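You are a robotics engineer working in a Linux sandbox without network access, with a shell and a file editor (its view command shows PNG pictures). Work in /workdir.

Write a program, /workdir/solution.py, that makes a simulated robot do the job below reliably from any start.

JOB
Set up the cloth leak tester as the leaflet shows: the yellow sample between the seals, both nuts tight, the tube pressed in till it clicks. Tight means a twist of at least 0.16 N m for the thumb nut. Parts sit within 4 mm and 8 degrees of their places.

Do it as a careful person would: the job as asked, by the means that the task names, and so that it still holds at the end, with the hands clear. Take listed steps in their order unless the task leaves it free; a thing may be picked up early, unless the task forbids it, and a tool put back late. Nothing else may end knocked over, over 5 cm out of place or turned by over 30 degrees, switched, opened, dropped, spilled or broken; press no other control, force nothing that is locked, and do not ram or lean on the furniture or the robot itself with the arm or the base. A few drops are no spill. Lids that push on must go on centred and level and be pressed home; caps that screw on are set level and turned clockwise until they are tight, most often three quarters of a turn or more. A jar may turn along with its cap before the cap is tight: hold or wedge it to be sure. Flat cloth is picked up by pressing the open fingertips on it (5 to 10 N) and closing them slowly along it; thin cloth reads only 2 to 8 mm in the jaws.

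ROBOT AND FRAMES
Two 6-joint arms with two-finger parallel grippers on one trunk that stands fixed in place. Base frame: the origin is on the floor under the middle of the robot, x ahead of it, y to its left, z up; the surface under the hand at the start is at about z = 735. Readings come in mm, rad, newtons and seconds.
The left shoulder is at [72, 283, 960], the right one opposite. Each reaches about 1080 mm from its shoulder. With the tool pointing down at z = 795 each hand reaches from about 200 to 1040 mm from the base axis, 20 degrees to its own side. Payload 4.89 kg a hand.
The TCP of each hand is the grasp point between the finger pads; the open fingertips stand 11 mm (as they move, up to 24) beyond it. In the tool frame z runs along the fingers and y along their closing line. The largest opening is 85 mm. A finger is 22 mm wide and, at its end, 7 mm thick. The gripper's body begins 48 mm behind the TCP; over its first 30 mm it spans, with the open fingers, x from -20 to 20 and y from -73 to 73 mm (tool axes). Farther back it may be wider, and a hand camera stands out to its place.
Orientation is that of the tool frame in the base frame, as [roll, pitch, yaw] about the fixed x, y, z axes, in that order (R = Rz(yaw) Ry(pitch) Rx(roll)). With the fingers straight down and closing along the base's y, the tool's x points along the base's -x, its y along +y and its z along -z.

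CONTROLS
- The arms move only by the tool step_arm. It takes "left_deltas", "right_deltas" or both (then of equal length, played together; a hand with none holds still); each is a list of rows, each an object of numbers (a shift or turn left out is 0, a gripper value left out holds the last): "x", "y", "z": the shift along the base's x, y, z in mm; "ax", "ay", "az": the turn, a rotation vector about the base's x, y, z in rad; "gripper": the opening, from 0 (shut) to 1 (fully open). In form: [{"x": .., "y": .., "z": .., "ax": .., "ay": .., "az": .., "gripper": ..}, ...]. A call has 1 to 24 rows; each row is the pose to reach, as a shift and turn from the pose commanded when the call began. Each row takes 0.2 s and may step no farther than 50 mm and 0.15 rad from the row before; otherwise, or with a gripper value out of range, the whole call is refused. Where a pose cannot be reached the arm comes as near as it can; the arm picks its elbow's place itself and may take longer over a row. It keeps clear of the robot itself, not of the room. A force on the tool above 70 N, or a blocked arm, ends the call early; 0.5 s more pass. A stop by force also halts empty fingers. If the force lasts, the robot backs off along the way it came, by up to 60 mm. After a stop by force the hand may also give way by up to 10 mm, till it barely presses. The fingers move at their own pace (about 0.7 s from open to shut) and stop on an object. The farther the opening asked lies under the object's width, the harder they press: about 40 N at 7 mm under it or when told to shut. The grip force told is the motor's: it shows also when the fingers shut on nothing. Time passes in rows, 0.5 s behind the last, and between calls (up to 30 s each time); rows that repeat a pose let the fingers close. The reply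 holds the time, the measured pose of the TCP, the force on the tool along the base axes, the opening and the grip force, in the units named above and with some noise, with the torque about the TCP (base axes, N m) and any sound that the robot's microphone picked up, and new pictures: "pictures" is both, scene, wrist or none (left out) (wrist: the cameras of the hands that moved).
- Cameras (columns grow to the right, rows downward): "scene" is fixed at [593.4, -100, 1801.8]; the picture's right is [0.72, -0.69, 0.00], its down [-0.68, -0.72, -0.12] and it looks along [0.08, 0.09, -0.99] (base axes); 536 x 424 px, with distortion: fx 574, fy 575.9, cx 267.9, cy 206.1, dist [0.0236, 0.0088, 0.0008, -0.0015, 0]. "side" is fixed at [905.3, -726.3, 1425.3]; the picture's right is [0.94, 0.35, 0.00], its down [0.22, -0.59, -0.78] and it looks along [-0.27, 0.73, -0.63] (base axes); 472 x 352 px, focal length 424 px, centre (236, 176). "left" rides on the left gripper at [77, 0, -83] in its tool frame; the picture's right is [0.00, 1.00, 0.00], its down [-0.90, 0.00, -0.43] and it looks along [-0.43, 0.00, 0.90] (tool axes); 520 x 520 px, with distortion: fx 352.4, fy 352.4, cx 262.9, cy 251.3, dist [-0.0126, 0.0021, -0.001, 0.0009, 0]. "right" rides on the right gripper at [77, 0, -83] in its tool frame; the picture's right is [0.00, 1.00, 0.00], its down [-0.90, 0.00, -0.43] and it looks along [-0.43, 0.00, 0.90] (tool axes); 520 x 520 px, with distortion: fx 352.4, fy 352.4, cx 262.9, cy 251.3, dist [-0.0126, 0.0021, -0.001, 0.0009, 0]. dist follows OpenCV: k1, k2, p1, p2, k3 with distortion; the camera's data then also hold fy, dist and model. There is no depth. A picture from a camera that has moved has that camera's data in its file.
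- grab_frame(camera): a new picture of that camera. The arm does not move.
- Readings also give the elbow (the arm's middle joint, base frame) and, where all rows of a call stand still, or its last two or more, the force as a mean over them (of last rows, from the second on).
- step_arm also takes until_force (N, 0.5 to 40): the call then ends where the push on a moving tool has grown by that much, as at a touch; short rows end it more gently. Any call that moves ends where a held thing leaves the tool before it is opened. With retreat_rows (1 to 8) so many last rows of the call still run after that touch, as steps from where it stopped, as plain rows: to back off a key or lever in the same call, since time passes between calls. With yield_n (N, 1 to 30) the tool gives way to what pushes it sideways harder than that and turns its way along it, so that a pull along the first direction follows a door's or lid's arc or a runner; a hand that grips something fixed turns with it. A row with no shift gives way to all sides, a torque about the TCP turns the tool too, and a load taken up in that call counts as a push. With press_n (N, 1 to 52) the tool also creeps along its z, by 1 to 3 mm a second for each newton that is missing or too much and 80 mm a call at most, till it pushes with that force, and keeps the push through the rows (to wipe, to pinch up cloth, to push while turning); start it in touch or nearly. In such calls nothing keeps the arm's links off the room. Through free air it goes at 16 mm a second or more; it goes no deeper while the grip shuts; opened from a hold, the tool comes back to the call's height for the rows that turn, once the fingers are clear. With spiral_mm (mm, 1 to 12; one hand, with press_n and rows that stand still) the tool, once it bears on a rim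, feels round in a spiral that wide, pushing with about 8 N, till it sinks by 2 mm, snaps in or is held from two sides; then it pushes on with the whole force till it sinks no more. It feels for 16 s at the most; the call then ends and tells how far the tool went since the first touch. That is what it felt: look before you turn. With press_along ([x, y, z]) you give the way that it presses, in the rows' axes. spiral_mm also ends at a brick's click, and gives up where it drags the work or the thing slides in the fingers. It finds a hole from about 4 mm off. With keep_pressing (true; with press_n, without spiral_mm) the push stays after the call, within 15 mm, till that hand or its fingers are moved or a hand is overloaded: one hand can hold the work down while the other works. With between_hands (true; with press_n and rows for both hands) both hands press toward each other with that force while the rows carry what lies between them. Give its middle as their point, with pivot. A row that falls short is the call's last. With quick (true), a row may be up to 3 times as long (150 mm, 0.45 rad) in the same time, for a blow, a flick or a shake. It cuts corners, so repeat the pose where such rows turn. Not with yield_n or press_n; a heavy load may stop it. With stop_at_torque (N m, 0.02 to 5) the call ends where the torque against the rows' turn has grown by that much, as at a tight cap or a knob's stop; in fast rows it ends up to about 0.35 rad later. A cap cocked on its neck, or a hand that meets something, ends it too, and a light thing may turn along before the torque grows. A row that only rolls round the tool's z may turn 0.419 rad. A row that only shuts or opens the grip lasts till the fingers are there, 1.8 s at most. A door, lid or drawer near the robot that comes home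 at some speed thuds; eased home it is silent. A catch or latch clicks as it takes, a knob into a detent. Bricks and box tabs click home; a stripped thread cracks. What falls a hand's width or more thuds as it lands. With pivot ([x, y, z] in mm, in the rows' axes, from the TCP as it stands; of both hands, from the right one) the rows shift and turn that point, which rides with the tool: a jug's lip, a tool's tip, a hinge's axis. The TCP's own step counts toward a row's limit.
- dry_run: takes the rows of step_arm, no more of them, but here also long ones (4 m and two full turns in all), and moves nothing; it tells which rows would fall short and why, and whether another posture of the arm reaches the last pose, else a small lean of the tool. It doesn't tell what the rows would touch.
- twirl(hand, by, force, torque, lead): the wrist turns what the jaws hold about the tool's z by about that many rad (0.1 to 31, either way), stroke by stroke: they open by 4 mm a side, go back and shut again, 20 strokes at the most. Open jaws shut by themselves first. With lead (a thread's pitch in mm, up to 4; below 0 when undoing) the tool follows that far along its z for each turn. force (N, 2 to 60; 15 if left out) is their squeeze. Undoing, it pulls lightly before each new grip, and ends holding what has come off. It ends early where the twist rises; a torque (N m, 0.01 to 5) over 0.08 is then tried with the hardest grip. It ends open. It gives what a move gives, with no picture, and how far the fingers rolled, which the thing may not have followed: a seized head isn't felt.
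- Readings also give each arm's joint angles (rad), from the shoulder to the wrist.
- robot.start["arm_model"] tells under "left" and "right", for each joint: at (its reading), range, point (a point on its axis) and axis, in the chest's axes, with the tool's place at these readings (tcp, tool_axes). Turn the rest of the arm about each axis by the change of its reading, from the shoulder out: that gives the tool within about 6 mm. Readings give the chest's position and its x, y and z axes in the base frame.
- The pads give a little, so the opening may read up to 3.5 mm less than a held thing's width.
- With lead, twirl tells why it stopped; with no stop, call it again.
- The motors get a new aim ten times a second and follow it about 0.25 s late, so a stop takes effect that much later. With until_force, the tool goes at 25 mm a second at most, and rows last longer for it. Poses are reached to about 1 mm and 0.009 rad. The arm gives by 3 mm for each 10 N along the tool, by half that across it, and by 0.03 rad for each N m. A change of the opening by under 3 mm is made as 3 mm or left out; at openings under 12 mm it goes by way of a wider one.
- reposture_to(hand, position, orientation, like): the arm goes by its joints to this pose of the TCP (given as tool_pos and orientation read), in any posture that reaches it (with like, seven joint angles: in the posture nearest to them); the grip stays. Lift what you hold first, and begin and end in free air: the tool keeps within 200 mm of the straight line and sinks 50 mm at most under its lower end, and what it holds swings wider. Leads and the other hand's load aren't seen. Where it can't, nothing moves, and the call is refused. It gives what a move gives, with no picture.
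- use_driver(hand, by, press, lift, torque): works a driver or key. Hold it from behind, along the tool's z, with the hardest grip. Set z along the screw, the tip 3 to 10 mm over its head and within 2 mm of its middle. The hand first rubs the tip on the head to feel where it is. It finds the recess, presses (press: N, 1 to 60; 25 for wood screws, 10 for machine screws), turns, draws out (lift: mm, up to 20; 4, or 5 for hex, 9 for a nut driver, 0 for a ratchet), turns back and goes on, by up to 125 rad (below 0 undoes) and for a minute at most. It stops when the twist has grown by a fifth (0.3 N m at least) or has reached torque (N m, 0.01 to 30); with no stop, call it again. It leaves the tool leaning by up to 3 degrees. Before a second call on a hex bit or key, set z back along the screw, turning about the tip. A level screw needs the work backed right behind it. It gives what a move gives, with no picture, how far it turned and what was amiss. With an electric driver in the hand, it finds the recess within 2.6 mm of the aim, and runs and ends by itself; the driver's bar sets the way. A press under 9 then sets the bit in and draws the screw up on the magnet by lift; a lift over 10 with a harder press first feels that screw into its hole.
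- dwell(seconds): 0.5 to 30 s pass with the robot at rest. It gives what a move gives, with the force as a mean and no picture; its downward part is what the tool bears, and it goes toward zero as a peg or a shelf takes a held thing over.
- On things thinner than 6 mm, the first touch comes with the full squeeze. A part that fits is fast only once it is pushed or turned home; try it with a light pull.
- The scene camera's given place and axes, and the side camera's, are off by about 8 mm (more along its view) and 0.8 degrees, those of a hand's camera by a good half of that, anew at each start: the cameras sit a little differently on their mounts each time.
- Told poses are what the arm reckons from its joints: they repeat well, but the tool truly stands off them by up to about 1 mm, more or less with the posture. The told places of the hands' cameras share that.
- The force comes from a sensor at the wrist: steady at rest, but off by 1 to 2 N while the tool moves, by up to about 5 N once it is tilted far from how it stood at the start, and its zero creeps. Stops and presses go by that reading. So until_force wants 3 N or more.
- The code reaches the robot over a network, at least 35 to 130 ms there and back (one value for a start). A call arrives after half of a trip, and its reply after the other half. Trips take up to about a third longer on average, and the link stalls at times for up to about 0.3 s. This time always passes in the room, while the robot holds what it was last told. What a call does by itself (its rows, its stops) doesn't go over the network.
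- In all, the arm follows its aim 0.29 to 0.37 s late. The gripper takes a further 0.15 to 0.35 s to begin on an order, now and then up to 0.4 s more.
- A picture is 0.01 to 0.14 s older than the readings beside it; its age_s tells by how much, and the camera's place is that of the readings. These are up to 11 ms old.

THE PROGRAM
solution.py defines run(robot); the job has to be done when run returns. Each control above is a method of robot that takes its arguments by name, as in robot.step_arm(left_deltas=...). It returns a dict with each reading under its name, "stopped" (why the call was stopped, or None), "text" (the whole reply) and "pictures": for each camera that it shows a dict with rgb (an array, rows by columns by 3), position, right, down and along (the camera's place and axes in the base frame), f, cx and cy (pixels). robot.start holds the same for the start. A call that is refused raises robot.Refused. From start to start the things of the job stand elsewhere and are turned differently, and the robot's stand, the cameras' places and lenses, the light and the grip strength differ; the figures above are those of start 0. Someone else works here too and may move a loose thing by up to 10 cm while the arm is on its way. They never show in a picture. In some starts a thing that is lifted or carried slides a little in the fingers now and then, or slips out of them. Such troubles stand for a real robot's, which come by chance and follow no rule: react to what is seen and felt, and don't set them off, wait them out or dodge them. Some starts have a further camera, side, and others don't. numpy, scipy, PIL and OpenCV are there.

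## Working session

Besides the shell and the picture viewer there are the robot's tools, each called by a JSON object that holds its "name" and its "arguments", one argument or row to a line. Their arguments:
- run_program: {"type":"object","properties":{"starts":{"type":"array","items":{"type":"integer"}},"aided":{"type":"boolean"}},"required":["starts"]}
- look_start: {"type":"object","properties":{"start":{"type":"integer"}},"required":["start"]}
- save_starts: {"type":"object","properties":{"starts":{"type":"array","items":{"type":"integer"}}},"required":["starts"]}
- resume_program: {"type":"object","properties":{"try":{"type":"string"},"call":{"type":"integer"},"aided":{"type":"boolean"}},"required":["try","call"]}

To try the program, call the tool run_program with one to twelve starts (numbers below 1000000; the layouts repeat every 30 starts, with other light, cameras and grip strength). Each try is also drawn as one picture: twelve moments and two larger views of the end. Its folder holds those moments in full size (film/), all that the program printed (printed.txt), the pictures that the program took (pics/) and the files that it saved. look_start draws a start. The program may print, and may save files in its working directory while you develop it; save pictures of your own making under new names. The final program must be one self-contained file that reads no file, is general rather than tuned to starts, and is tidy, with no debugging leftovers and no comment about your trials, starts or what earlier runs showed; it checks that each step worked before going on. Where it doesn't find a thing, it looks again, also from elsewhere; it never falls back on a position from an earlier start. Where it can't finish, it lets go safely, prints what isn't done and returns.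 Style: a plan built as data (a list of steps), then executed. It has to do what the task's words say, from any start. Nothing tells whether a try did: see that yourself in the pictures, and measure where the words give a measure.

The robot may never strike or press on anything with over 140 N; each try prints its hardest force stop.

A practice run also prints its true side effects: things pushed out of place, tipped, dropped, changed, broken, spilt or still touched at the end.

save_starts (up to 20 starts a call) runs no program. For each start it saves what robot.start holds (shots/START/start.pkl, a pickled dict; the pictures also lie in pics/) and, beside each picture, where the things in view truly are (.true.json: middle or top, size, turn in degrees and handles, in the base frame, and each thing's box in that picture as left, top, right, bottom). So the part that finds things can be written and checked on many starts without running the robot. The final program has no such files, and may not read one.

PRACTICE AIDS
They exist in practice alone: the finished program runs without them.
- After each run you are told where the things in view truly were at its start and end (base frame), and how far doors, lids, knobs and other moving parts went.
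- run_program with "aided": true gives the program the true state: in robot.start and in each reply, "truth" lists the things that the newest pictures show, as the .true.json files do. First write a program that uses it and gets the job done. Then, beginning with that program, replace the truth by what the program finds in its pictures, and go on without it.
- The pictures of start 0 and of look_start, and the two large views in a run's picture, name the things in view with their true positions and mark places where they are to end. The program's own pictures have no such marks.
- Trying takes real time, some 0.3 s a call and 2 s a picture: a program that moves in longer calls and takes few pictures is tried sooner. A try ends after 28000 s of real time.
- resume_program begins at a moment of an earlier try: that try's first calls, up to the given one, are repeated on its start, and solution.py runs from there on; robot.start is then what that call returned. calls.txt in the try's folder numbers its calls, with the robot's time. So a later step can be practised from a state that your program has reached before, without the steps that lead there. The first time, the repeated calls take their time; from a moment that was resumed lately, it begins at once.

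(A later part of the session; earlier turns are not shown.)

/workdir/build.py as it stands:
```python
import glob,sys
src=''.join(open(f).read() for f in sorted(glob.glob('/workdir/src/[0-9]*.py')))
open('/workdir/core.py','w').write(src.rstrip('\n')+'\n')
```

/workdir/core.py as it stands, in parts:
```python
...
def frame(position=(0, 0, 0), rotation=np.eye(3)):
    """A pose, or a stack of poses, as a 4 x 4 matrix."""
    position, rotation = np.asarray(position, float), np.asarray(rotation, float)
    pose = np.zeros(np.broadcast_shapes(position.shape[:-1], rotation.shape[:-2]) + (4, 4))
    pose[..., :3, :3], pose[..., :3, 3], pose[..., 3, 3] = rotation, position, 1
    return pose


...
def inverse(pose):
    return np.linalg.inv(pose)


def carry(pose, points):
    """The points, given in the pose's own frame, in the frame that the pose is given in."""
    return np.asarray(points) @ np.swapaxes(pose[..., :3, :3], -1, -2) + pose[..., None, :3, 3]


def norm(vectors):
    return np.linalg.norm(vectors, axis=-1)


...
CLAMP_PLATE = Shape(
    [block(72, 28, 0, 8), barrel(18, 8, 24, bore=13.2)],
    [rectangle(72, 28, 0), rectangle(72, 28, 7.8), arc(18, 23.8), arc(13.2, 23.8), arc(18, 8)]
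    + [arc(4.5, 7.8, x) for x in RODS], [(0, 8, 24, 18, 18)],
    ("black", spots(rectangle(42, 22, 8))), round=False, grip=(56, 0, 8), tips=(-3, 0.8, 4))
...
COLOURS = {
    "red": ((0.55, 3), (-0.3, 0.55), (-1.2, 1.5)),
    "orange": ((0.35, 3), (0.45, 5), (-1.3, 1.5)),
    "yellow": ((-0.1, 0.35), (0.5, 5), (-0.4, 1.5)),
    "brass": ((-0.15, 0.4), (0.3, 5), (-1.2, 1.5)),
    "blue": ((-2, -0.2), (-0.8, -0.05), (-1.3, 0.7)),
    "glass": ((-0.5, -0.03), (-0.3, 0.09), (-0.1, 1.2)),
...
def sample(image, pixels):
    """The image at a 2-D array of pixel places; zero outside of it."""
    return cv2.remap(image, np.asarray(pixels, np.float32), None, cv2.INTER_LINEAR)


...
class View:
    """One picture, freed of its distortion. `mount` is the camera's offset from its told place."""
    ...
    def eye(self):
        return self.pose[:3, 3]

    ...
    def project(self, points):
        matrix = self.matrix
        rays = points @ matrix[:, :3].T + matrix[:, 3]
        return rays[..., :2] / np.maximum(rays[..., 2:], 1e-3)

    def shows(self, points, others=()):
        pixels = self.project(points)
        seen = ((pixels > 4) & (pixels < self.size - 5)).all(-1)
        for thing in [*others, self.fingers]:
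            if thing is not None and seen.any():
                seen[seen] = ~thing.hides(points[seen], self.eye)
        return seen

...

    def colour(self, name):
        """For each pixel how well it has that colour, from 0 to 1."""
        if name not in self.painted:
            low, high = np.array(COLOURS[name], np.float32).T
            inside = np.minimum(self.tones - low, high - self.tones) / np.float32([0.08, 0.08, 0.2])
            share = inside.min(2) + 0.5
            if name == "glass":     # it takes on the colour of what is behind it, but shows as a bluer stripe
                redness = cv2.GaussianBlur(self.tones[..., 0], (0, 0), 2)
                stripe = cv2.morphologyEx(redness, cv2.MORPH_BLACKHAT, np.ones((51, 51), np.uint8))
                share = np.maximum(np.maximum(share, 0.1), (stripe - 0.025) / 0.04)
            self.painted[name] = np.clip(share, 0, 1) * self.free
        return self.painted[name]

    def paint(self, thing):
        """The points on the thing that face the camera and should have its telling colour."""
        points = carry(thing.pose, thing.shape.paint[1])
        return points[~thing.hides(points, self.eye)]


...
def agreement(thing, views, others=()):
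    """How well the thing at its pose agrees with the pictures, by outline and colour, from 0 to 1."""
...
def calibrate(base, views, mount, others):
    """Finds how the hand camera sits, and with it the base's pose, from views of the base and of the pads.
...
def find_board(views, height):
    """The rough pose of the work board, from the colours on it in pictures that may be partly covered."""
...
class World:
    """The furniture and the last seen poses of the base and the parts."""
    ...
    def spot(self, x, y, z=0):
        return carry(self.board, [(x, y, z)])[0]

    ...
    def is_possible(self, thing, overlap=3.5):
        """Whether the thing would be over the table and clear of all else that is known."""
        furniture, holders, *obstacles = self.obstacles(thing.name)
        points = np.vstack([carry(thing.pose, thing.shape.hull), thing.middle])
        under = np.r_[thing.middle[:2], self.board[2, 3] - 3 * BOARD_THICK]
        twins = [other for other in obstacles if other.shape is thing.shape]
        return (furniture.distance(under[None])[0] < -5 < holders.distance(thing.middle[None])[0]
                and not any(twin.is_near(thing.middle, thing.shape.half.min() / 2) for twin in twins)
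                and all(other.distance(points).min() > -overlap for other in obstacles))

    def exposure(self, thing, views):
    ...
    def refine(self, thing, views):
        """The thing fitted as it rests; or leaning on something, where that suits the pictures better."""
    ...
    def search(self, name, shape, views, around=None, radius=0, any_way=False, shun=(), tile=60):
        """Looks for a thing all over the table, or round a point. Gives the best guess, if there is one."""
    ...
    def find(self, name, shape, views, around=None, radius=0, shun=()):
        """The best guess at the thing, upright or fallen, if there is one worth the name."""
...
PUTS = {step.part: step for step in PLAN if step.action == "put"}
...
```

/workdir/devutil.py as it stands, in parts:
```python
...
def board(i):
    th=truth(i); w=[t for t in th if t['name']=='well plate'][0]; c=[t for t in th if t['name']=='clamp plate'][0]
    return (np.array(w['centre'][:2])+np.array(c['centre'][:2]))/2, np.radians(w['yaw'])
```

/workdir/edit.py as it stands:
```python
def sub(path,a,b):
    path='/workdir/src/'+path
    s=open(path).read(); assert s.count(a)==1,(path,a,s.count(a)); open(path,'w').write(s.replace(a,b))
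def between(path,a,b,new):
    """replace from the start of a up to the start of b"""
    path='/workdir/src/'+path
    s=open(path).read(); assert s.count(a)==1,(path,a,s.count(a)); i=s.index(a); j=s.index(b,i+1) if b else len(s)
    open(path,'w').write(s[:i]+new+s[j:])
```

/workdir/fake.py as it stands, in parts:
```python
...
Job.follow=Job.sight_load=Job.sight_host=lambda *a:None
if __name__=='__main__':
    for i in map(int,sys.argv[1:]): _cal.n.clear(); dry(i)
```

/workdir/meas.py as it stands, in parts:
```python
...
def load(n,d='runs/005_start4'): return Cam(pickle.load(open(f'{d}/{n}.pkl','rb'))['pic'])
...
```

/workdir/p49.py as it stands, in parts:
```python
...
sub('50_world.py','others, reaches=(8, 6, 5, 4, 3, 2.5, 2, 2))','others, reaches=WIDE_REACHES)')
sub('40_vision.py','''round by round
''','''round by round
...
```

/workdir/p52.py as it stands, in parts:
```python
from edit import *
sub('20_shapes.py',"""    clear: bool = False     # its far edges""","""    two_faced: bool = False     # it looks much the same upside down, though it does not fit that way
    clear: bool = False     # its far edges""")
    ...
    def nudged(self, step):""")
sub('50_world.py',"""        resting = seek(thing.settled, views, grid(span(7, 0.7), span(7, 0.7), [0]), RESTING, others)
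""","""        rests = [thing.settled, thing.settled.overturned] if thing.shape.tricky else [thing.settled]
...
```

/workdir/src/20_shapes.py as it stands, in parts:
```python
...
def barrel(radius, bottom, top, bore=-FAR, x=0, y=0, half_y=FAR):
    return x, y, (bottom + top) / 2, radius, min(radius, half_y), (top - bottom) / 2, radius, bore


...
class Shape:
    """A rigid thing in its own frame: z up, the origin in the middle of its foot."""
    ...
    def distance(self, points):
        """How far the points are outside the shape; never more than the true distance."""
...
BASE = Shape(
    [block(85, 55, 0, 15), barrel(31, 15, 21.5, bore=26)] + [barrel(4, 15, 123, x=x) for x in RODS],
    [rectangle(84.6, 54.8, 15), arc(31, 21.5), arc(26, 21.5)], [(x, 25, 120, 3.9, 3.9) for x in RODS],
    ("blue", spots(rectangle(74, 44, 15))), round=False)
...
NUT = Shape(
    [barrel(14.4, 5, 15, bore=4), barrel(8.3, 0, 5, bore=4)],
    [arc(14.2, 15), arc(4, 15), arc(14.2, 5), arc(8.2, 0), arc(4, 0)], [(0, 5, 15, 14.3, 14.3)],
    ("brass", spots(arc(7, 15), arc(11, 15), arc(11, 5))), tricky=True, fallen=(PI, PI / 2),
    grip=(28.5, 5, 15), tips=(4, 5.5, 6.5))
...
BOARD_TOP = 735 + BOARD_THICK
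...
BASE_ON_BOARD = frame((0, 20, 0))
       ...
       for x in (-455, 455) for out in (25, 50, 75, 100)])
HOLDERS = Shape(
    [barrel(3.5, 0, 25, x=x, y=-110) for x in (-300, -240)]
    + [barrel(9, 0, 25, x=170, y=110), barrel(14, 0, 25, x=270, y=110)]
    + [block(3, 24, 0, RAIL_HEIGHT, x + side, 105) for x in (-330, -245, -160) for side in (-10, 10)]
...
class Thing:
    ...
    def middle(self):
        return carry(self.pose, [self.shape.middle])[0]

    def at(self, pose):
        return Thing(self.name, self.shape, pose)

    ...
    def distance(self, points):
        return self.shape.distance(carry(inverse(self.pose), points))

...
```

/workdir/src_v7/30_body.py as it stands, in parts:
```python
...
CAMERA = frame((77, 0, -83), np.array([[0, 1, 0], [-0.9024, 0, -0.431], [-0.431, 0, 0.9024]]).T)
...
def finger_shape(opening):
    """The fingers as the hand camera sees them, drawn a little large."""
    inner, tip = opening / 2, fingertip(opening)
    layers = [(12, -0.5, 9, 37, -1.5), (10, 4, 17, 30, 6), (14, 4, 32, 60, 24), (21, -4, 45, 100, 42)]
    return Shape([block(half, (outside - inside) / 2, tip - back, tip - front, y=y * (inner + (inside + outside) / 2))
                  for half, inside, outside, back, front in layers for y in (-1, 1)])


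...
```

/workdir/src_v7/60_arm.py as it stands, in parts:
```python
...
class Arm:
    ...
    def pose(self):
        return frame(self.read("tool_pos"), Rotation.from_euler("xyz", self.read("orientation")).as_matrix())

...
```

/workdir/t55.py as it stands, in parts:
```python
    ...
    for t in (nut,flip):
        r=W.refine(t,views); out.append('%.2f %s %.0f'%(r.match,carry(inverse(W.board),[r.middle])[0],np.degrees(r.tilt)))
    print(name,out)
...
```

View /workdir/v/a.png

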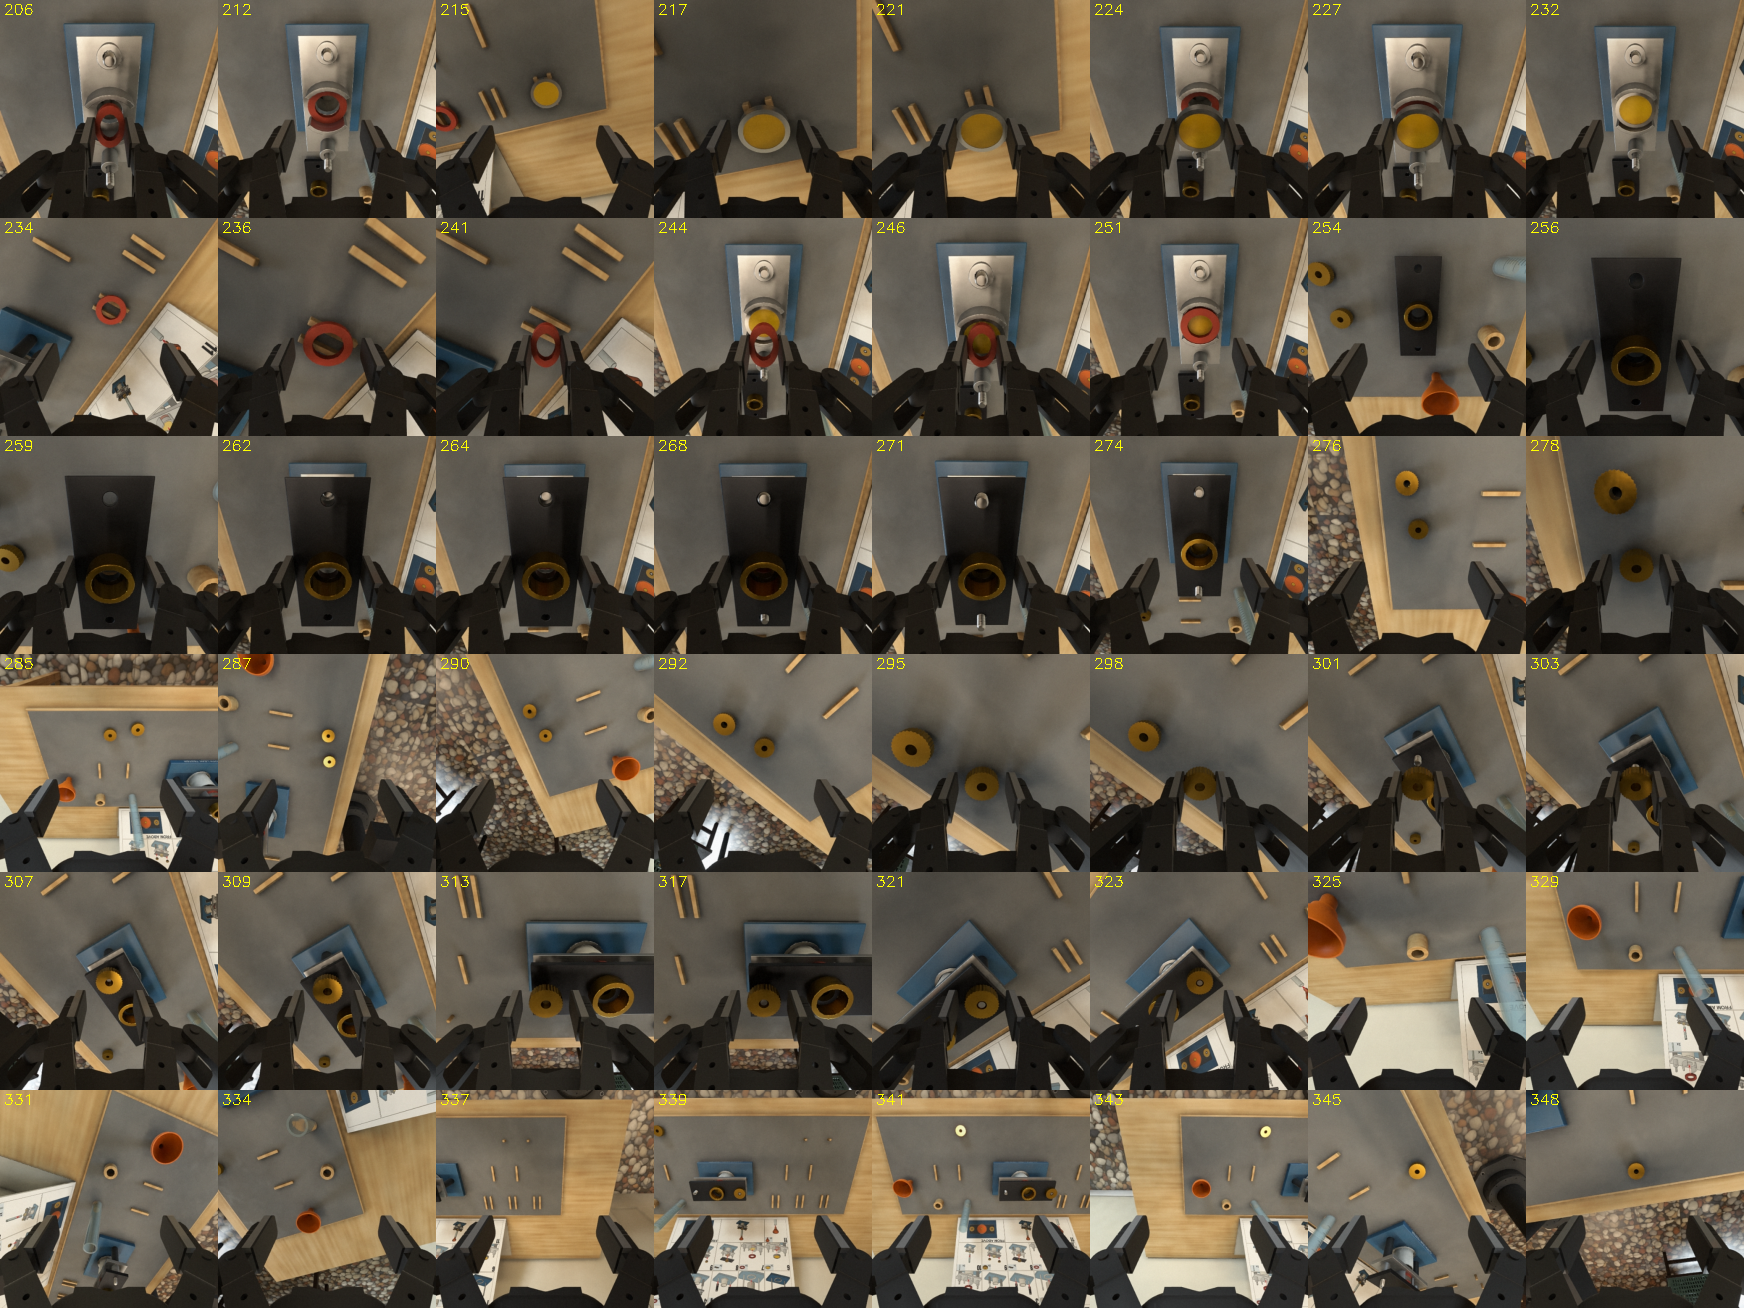

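```bash
cd /workdir && export OMP_NUM_THREADS=1 && cat runs/037_start311/pics/007_right.json; echo; sed -n 1,60p src/30_body.py | grep -n "CAMERA" ; grep -n "def look" -A12 src/60_arm.py; cat > t59.py <<'EOF'
"""redo the first survey from the pictures of a plain run: t59.py core_module runs..."""
import sys,glob,json,importlib,time
import numpy as np
from PIL import Image
C=importlib.import_module(sys.argv[1]); globals().update({k:v for k,v in vars(C).items() if not k.startswith('__')})
np.set_printoptions(suppress=True,precision=1)
def pic(f):
    d=json.load(open(f[:-4]+'.json')); d['rgb']=np.array(Image.open(f).convert('RGB')); return d
def survey(run):
    W=World(); W.board[:]=find_board([View(pic(run+'/pics/000_scene.png'))],BOARD_TOP); mount=np.eye(4); views=[]
    for f in sorted(glob.glob(run+'/pics/*_right.png'))[1:10]:
        p=pic(f); tool=View(p).told@inverse(CAMERA)
        views.append(View(p,W.board,mount,tool,Thing('f',finger_shape(85),tool)))
    base=W.search('base',BASE,views[:4],W.spot(0,20),60)
    W.things['base']=base.at(calibrate(base,views,mount,[])); W.board[:]=W.base.pose@inverse(BASE_ON_BOARD)
    return W,views[:4]
if __name__=='__main__':
  for run in sys.argv[2:]:
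    W,views=survey(run); out=[]
    for step in sorted(PUTS.values(),key=lambda s:-s.shape.half.prod()):
        t=W.find(step.part,step.shape,views)
        if t: W.things[step.part]=t
        if not t or step.shape is NUT or t.match<.6 or t.tilt>.1: out.append(step.part+' '+str(t and '%.2f %s %.0f'%(t.match,carry(inverse(W.board),[t.middle])[0],np.degrees(t.tilt))))
    print(run[-3:],' | '.join(out),flush=True)
EOF
time python3 t59.py core_v8 runs/037_start311; python3 t59.py core_v7 runs/037_start311
```

```text
{"position": [309.1, -183.8, 1203.7], "right": [-0.0007, 1.0, 0.0037], "down": [0.9022, -0.0009, 0.4313], "along": [0.4313, 0.0036, -0.9022], "f": 352.4, "cx": 262.9, "cy": 251.3, "fy": 352.4, "dist": [-0.0126, 0.0021, -0.001, 0.0009, 0], "model": "radial", "age_s": 0.037}
5:CAMERA = frame((77, 0, -83), np.array([[0, 1, 0], [-0.9024, 0, -0.431], [-0.431, 0, 0.9024]]).T)
121:    def look(self):
122-        self.rest(rows=1, pictures="wrist")
123-        fingers = Thing("fingers", finger_shape(self.opening), self.pose)
124-        return View(self.reply["pictures"][self.side], self.world.board, self.mount, self.pose, fingers)
125-
126-    def gaps(self, joints, opening, obstacles, load=None, reach=30):
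127-        """For each row of joint angles, the gaps from the balls of arm, hand and load to the obstacles."""
128-        tools, centres, radii = self.linkage.forward(joints)
129-        balls = hand_balls(int(opening))
130-        if load is not None:
131-            hull = carry(load.pose, load.shape.hull)
132-            balls = np.vstack([balls, np.c_[hull, np.zeros(len(hull))]])
133-        centres, radii = np.concatenate([centres, carry(tools, balls[:, :3])], 1), np.r_[radii, balls[:, 3]]
311 tube 0.59 [169.6 110.9  74.9] 0 | nut 1 0.81 [ 239.6 -109.5    7.7] 0 | nut 2 0.63 [269.8 111.8  23.2] 61
311 tube 0.59 [169.6 110.9  74.9] 0 | nut 1 0.81 [ 239.6 -109.5    7.7] 0 | nut 2 0.63 [269.8 111.8  23.2] 61
real	1m14.427s
user	1m18.979s
sys	0m2.447s
```

```bash
cd /workdir && export OMP_NUM_THREADS=1 && cat > p53.py <<'EOF'
from edit import *
sub('20_shapes.py',"""HOLDERS = Shape(
""","""FUNNEL_HOLDER = barrel(14, 0, 25, x=270, y=110)
HOLDERS = Shape(
""")
sub('20_shapes.py',"barrel(9, 0, 25, x=170, y=110), barrel(14, 0, 25, x=270, y=110)]","barrel(9, 0, 25, x=170, y=110), FUNNEL_HOLDER]")
sub('50_world.py',"""        twins = [other for other in obstacles if other.shape is thing.shape]
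        return (furniture.distance(under[None])[0] < -5 < holders.distance(thing.middle[None])[0]
""","""        twins = [other for other in obstacles if other.shape is thing.shape]
        if thing.shape is NUT and norm(thing.middle - self.spot(*FUNNEL_HOLDER[:3])) < 22:
            return False    # the holder is as wide as a nut, and of much the same colour
        return (furniture.distance(under[None])[0] < -5 < holders.distance(thing.middle[None])[0]
""")
EOF
python3 p53.py && python3 build.py && awk 'length>120' core.py | wc -l && timeout 570 python3 t59.py core runs/037_start311 runs/037_start30*
```

```text
0
311 tube 0.59 [169.6 110.9  74.9] 0 | nut 1 0.81 [ 239.6 -109.5    7.7] 0 | nut 2 0.54 [ 386.8 -167.3    7.3] 87
301 sleeve 2 0.70 [-340.6  204.7   -1.3] 90 | nut 1 0.86 [ 170.6 -109.4    7.6] 0 | nut 2 0.81 [ 241.5 -124.1    7.5] 0
303 nut 1 0.89 [ 158.4 -123.6    7.1] 0 | nut 2 0.84 [ 240.4 -109.5    7.4] 0
308 cup 0.91 [-244.6 -184.6   18.8] 16 | nut 1 0.90 [ 170.3 -110.4    7.7] 0 | nut 2 0.81 [ 230.2 -105.4    7.5] 0
309 nut 1 0.88 [ 156.2 -110.1    7.5] 0 | nut 2 0.85 [228.2 -97.9   7.7] 0
```

```bash
cd /workdir && export OMP_NUM_THREADS=1 && cat > t60.py <<'EOF'
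import sys; sys.argv=['x','core']
from t59 import *
W,views=survey('runs/037_start311')
t=W.refine(Thing('nut 2',NUT,frame(W.spot(179,-124,0))),views)
print(t.match,carry(inverse(W.board),[t.middle])[0],t.tilt)
ims=[]
for v in views:
    P=v.paint(t); ok=v.shows(P)
    if ok.any():
        q=v.project(P[ok])
        print(agreement(t,[v]),agreement(replace(t,shape=NUT.plain),[v]),sample(v.colour('brass'),q[None]).mean(),np.round(np.percentile(sample(v.tones,q[None])[0],[10,50,90],axis=0),2).tolist(),sample(v.image,q[None])[0].mean(0))
        ims.append(np.clip(v.image[:,:,::-1],0,255).astype(np.uint8))
cv2.imwrite('v/a.png',np.hstack(ims))
EOF
python3 t60.py
```

```text
0.4264218671542936 [ 179.1 -123.7   12.8] 3.0692630502476304
0.6420657744226083 0.6420657744226083 0.0 [[0.27, 1.02, -0.36], [0.27, 1.03, -0.35], [0.27, 1.05, -0.35]] [135.2  94.1  25.2]
0.3841290967700591 0.7381465960063482 0.043235008 [[-0.06, 0.12, 0.73], [-0.06, 0.2, 0.77], [-0.04, 0.28, 0.79]] [228.  226.2 165.4]
0.42722261975077136 0.5733162050154366 0.2573124 [[-0.05, 0.18, 0.7], [-0.04, 0.25, 0.73], [-0.03, 0.32, 0.77]] [236.3 233.3 161.8]
```

View /workdir/v/a.png

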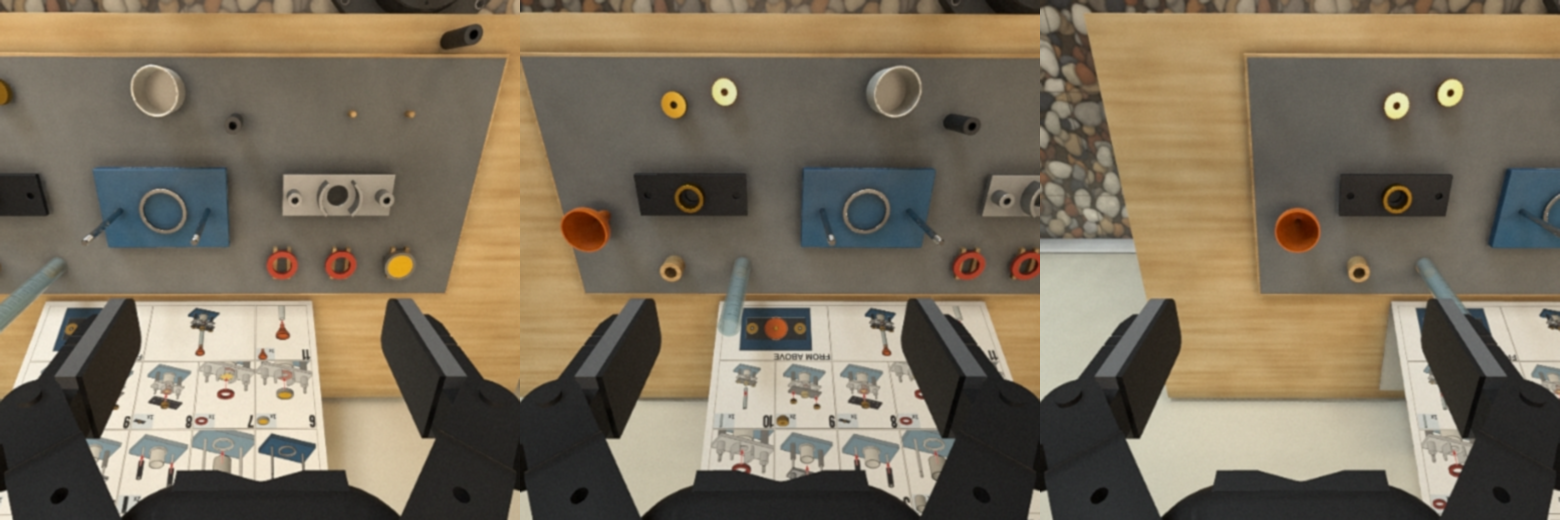

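```bash
cd /workdir && export OMP_NUM_THREADS=1 && cat > p54.py <<'EOF'
from edit import *
sub('40_vision.py','''    "blue": ((-2,''','''    "glint": ((-0.15, 0.08), (0.13, 5), (0.55, 2)),
    "blue": ((-2,''')
between('40_vision.py','    def colour(self, name):','            if name == "glass"','''    def within(self, name):
        """For each pixel how far it is inside that colour's ranges; a half at their ends."""
        low, high = np.array(COLOURS[name], np.float32).T
        return (np.minimum(self.tones - low, high - self.tones) / np.float32([0.08, 0.08, 0.2])).min(2) + 0.5

    def colour(self, name):
        """For each pixel how well it has that colour, from 0 to 1."""
        if name not in self.painted:
            share = self.within(name)
            if name == "brass":     # it is nearly white where it mirrors a lamp
                share = np.maximum(share, self.within("glint"))
''')
EOF
python3 p54.py && python3 build.py && awk 'length>120' core.py | wc -l && (python3 t59.py core runs/037_start311 runs/037_start3{01,03,08,09,12,15,18,21,25,34,43} runs/024_* runs/025_* > o4.txt 2>&1; python3 t52.py nut runs/029_* runs/032_* > o5.txt 2>&1; cat o4.txt o5.txt)
```

```text
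0
Still running in the background as job /tmp/bash_jobs.1000/5bfaee396c96 (pid 6514).
```

```bash
cd /workdir && cat o4.txt o5.txt
```

```text
311 tube 0.59 [169.6 110.9  74.9] 0 | nut 1 0.86 [ 178.9 -123.7    7.9] 0 | nut 2 0.81 [ 239.6 -109.5    7.7] 0
301 sleeve 2 0.70 [-340.6  204.7   -1.3] 90 | nut 1 0.86 [ 170.6 -109.4    7.6] 0 | nut 2 0.81 [ 241.5 -124.1    7.5] 0
303 nut 1 0.89 [ 158.4 -123.6    7.1] 0 | nut 2 0.84 [ 240.4 -109.5    7.4] 0
308 cup 0.91 [-244.6 -184.6   18.8] 16 | nut 1 0.90 [ 170.3 -110.4    7.7] 0 | nut 2 0.81 [ 230.2 -105.4    7.5] 0
309 nut 1 0.88 [ 156.2 -110.1    7.5] 0 | nut 2 0.85 [228.2 -97.9   7.7] 0
312 cup 0.90 [-140.8 -184.8   17.6] 16 | nut 1 0.89 [ 170.  -110.     7.4] 0 | nut 2 0.87 [ 240.1 -110.     7.5] 0
315 nut 1 0.90 [ 170.1 -110.6    7.9] 0 | nut 2 0.81 [ 224.1 -113.7    7.8] 0
318 sleeve 2 0.73 [-450.7  146.6   -1.4] 90 | nut 1 0.89 [ 152.1 -114.3    7.7] 0 | nut 2 0.86 [ 240.1 -110.2    7.8] 0
321 sleeve 2 0.57 [-356.2 -119.3   27.6] 0 | hoop 0.57 [-330.2  104.3   12.2] 2 | nut 1 0.83 [ 170.3 -109.7    7.3] 0 | nut 2 0.76 [ 239.9 -109.5    7.6] 0
325 tube 0.58 [169.7 110.3  75.4] 0 | nut 1 0.85 [ 157.6 -131.2    7.6] 0 | nut 2 0.78 [ 233.5 -123.3    7.5] 0
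334 nut 1 0.89 [ 169.8 -110.2    7.8] 0 | nut 2 0.82 [ 239.7 -110.2    7.8] 0
343 nut 1 0.87 [175.1 -93.6   7.4] 0 | nut 2 0.82 [ 240.1 -109.5    7.6] 0
Traceback (most recent call last):
  File "/workdir/t59.py", line 19, in <module>
    W,views=survey(run); out=[]
            ~~~~~~^^^^^
  File "/workdir/t59.py", line 10, in survey
    W=World(); W.board[:]=find_board([View(pic(run+'/pics/000_scene.png'))],BOARD_TOP); mount=np.eye(4); views=[]
                                           ~~~^^^^^^^^^^^^^^^^^^^^^^^^^^^
  File "/workdir/t59.py", line 8, in pic
    d=json.load(open(f[:-4]+'.json')); d['rgb']=np.array(Image.open(f).convert('RGB')); return d
                ~~~~^^^^^^^^^^^^^^^^
FileNotFoundError: [Errno 2] No such file or directory: 'runs/024_start121/pics/000_scene.json'
264 268 nut 2 old 0.84 [144.3 -21.3   7.5] 0 same
266 259 nut 1 old 0.81 [181.2 -99.4   7.3] 0 same
266 307 nut 2 old 0.89 [155.    0.2   7. ] 0 same
267 290 nut 1 old 0.83 [ -6.2 -89.8   7.1] 0 same
269 272 nut 2 old 0.76 [132.2 -46.4   6.8] 0 same
273 298 nut 2 old 0.78 [160.7 -96.3   2.4] 1 NEW 0.85 [160.7 -96.3   7.2] 180
273 333 nut 2 old 0.59 [  3.9  20.3 121.5] 24 same
273 348 nut 2 old 0.53 [270.1 109.5  18. ] 3 NEW None
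273 425 nut 2 old 0.51 [269.8 109.7  18.6] 5 NEW None
273 468 nut 2 old 0.57 [271.  110.1  17.4] 4 NEW None
274 233 nut 2 old 0.83 [168.9  55.    2. ] 2 NEW 0.85 [168.6  54.6   6.8] 180
275 308 nut 1 old 0.71 [ -79.3 -142.3    7.3] 180 NEW 0.81 [ -79.3 -142.3    7.7] 180
276 235 nut 1 old 0.86 [163.6 -86.    7.7] 0 same
276 288 nut 2 old 0.85 [ 178.7 -100.1    7.4] 0 same
277 291 nut 1 old 0.85 [ 51.7 -99.4   7.2] 0 same
280 216 nut 1 old 0.84 [ 135.6 -103.3    7.4] 0 same
282 203 nut 1 old 0.85 [ 19.7 -96.    7.3] 0 same
282 250 nut 2 old 0.85 [ 218.3 -102.1    7.4] 0 same
283 265 nut 1 old 0.78 [ -40.5 -102.9    7.5] 0 same
283 324 nut 2 old 0.83 [320.8 -76.4   7.3] 0 same
288 215 nut 1 old 0.86 [ 37.5 -99.    7.2] 0 same
295 364 nut 2 old 0.88 [161.6 -85.5   6.8] 0 same
```

```bash
cd /workdir && export OMP_NUM_THREADS=1 && cat > p55.py <<'EOF'
from edit import *
sub('50_world.py',"""        if thing.shape is NUT and norm(thing.middle - self.spot(*FUNNEL_HOLDER[:3])) < 22:
            return False    # the holder is as wide as a nut, and of much the same colour
""","""        collars = [other.middle for other in obstacles if other.shape is CLAMP_PLATE]
        if thing.shape is NUT and norm(np.array([self.spot(*FUNNEL_HOLDER[:3]), *collars]) - thing.middle).min() < 22:
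            return False    # the funnel's holder and the clamp plate's collar look much like a nut
""")
EOF
python3 p55.py && python3 build.py && awk 'length>120' core.py | wc -l && python3 t52.py nut runs/032_start273 runs/032_start282; python3 -m pyflakes core.py 2>&1 | head; cat src/10_geometry.py src/30_body.py
```

```text
0
273 298 nut 2 old 0.78 [160.7 -96.3   2.4] 1 NEW 0.85 [160.7 -96.3   7.2] 180
273 333 nut 2 old 0.59 [  3.9  20.3 121.5] 24 NEW None
273 348 nut 2 old 0.53 [270.1 109.5  18. ] 3 NEW None
273 425 nut 2 old 0.51 [269.8 109.7  18.6] 5 NEW None
273 468 nut 2 old 0.57 [271.  110.1  17.4] 4 NEW None
282 203 nut 1 old 0.85 [ 19.7 -96.    7.3] 0 same
282 250 nut 2 old 0.85 [ 218.3 -102.1    7.4] 0 same
python3.13: No module named pyflakes
"""Sets up the cloth leak tester as its leaflet shows.

The parts are known by their shapes. They are found by fitting those shapes to the edges in the
hand camera's pictures, and every part is carried through the same cycle: look, grip, look at it in
the fingers, feel it into its seat, let go, look again. Lengths are in mm, angles in rad.
"""
from contextlib import suppress
from dataclasses import dataclass, replace
from functools import cached_property, lru_cache
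from itertools import product

import cv2
import numpy as np
from scipy.optimize import least_squares
from scipy.spatial.transform import Rotation

PI = np.pi
FAR = 1e4
X, Y, Z = np.eye(3)


class Trouble(Exception):
    """Something did not go as meant; the step may be tried again."""


class NoWay(Trouble):
    """The arm cannot get there, and has touched nothing."""


class Missing(Trouble):
    """A part was sought all over the table in vain."""


# ---------------------------------------------------------------------------------------- geometry

def turn(vector):
    return Rotation.from_rotvec(vector).as_matrix()


def turn_of(rotation):
    return Rotation.from_matrix(rotation).as_rotvec()


def frame(position=(0, 0, 0), rotation=np.eye(3)):
    """A pose, or a stack of poses, as a 4 x 4 matrix."""
    position, rotation = np.asarray(position, float), np.asarray(rotation, float)
    pose = np.zeros(np.broadcast_shapes(position.shape[:-1], rotation.shape[:-2]) + (4, 4))
    pose[..., :3, :3], pose[..., :3, 3], pose[..., 3, 3] = rotation, position, 1
    return pose


def spun(axis, angles):
    return frame(rotation=turn(np.multiply.outer(angles, axis)))


def shifted(pose, shift):
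    return frame(shift) @ pose


def inverse(pose):
    return np.linalg.inv(pose)


def carry(pose, points):
    """The points, given in the pose's own frame, in the frame that the pose is given in."""
    return np.asarray(points) @ np.swapaxes(pose[..., :3, :3], -1, -2) + pose[..., None, :3, 3]


def norm(vectors):
    return np.linalg.norm(vectors, axis=-1)


def unit(vectors):
    return vectors / (norm(vectors)[..., None] + 1e-12)


def angle_between(a, b):
    return np.arccos(np.clip((a * b).sum(-1), -1, 1))


def swing(a, b):
    """The smallest rotation that takes direction a to direction b."""
    return turn(unit(np.cross(a, b)) * angle_between(a, b))


def apart(a, b):
    """The distance and the angle between two poses."""
    return norm(a[..., :3, 3] - b[..., :3, 3]), norm(turn_of(a[..., :3, :3] @ np.swapaxes(b[..., :3, :3], -1, -2)))


def span(half, step):
    """Evenly spaced values to both sides of zero."""
    count = int(half / step + 0.01)
    return np.arange(-count, count + 1) * step


def grid(*ranges):
    return np.stack(np.meshgrid(*ranges, indexing="ij"), -1).reshape(-1, len(ranges)).astype(float)


# -------------------------------------------------------------------------------- the robot's body

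FULL_OPENING = 85
DOWN = frame(rotation=np.diag([-1, 1, -1]))
CAMERA = frame((77, 0, -83), np.array([[0, 1, 0], [-0.9024, 0, -0.431], [-0.431, 0, 0.9024]]).T)
PADS = Shape(
    [block(11, 3.3, -26, 11, y=side * 45.9) for side in (-1, 1)],
    [line(np.multiply(a, (1, side, 1)), np.multiply(b, (1, side, 1))) for side in (-1, 1) for a, b in (
        ((11, 42.6, 11), (11, 49.2, 11)), ((11, 42.6, 11), (-11, 42.6, 11)), ((11, 42.6, 11), (11, 42.6, -26)),
        ((11, 49.2, 11), (11, 49.2, -26)), ((-11, 42.6, 11), (-11, 42.6, -26)), ((11, 42.6, -26), (-11, 42.6, -26)))],
    (), ("any", np.array([(12, 46, 0), (12, -46, 0)])))


def fingertip(opening):
    """How far the fingertips stand beyond the TCP: the fingers swing forward as they shut."""
    return 11 + 0.95 * (np.sqrt(57.15 ** 2 - (opening / 2 - 4.9) ** 2) - 43)


@lru_cache(maxsize=None)
def finger_shape(opening):
    """The fingers as the hand camera sees them, drawn a little large."""
    inner, tip = opening / 2, fingertip(opening)
    layers = [(12, -0.5, 9, 37, -1.5), (10, 4, 17, 30, 6), (14, 4, 32, 60, 24), (21, -4, 45, 100, 42)]
    return Shape([block(half, (outside - inside) / 2, tip - back, tip - front, y=y * (inner + (inside + outside) / 2))
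                  for half, inside, outside, back, front in layers for y in (-1, 1)])


@lru_cache(maxsize=None)
def hand_balls(opening):
    """Balls (x, y, z, radius) in the tool frame that stand for the fingers, the gripper and its camera."""
    inner, tip = opening / 2, fingertip(opening)
    finger = [(x, inner + y, tip - back, 0) for x in (-11, -4, 4, 11) for y in (0, 7) for back in (0, 8)]
    finger += [(x, inner, tip - back, 0) for x in (-11, 0, 11) for back in (16, 26, 36)]
    finger += [(x, inner + y, tip - back, r) for x in (-5, 5)
               for y, back, r in ((7, 17, 6), (10, 27, 8), (17, 38, 10), (22, 52, 11))]
    finger += [(x, y, z, r) for x in (-10, 10) for y, z, r in
               ((inner + 3, tip - 52, 9), (inner / 2 + 9, -52, 9), (24, -62, 12), (42, -66, 12))]
    finger += [(0, 46 + inner / 4, -66, 17)]
    finger += [(0, 12, -102, 38), (-26, 14, -110, 26)]
    body = [(x, 0, -60, 12) for x in (-10, 0, 10)]
    body += [(0, 0, z, 43) for z in (-130, -165, -200)] + [(0, 0, -245, 60), (50, 0, -105, 16), (82, 0, -94, 30)]
    return np.array(finger + [(x, -y, z, r) for x, y, z, r in finger] + body, float)


class Linkage:
    """The kinematics of an arm, elbow up. The left arm is the mirror image of the right one."""

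    def __init__(self, model, chest):
        points, axes = np.array(model["point"]) + chest, np.array(model["axis"])
        self.mirror = np.diag([1, np.sign(axes[0][2]), 1, 1])
        self.shoulder, self.origin = points[0], points[0] * np.diag(self.mirror)[:3]
        self.upper = norm(np.cross(points[3] - points[0], axes[1]))
        self.fore = norm(np.cross(points[4] - points[3], axes[1]))
        self.aside = abs((points[5] - points[0]) @ axes[1])
        self.wrist = norm(np.cross(points[6] - points[5], axes[6]))
        self.tool = abs((np.array(model["tcp"]) + chest - points[5]) @ axes[6])
        self.low, self.high = np.delete(np.array(model["range"]), 2, 0).T
        self.low = np.maximum(self.low + 0.08, (-2, -0.8, 0.25, -FAR, 0.45, -FAR))
        self.high = np.minimum(self.high - 0.08, (2, FAR, FAR, FAR, PI - 0.45, FAR))

    def joints(self, poses):
        """The joint angles for a stack of tool poses, and whether each is within easy reach."""
        poses = self.mirror @ poses @ self.mirror
        x, y, z = (poses[:, :3, 3] - self.tool * poses[:, :3, 2] - self.origin).T
        out = np.sqrt(np.maximum(x * x + y * y - self.aside ** 2, 1))
        pan = np.arctan2(y, x) - np.arctan2(self.aside, out)
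        hand = (spun(Z, -pan) @ poses @ DOWN)[:, :3, :3]
        pitch, lean = np.arctan2(hand[:, 0, 2], hand[:, 2, 2]), np.arcsin(np.clip(-hand[:, 1, 2], -1, 1))
        roll = np.arctan2(hand[:, 1, 0], hand[:, 1, 1])
        out, z = out - self.wrist * np.cos(pitch), z + self.wrist * np.sin(pitch)
        stretch = (out * out + z * z - self.upper ** 2 - self.fore ** 2) / (2 * self.upper * self.fore)
        elbow = np.arccos(np.clip(stretch, -1, 1))
        lift = np.arctan2(out, z) - np.arctan2(self.fore * np.sin(elbow), self.upper + self.fore * np.cos(elbow))
        joints = np.c_[pan, lift, elbow, lift + elbow - pitch, PI / 2 - lean, -roll]
        return joints, ((joints > self.low) & (joints < self.high)).all(1)

    def forward(self, joints):
        """The tool poses for a stack of joint angles, and balls that stand for the arm's links."""
        pan, lift, elbow, bend, lean, roll = joints.T
        plane = frame(self.origin) @ spun(Z, pan)
        upper = plane @ spun(Y, lift) @ frame(self.upper * Z)
        fore = upper @ spun(Y, elbow) @ frame(self.fore * Z)
        wrist = fore @ spun(Y, -bend) @ frame(self.aside * Y)
        tool = wrist @ frame(self.wrist * X) @ spun(X, PI / 2 - lean) @ spun(Z, -roll) @ DOWN @ frame(self.tool * Z)
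        links = [(upper, [(0, -137, -back, 62) for back in (0, 100, 200, 300)] + [(0, 0, 0, 68)]),
                 (fore, [(0, 0, -back, 45) for back in (70, 140, 210, 280)] + [(0, -12, 0, 52)]),
                 (wrist, [(0, -65, 0, 45), (-12, 0, 0, 52), (45, 0, 0, 45)])]
        centres = np.concatenate([carry(self.mirror @ link, np.array(balls)[:, :3]) for link, balls in links], 1)
        return self.mirror @ tool @ self.mirror, centres, np.array([b[3] for _, balls in links for b in balls])
```

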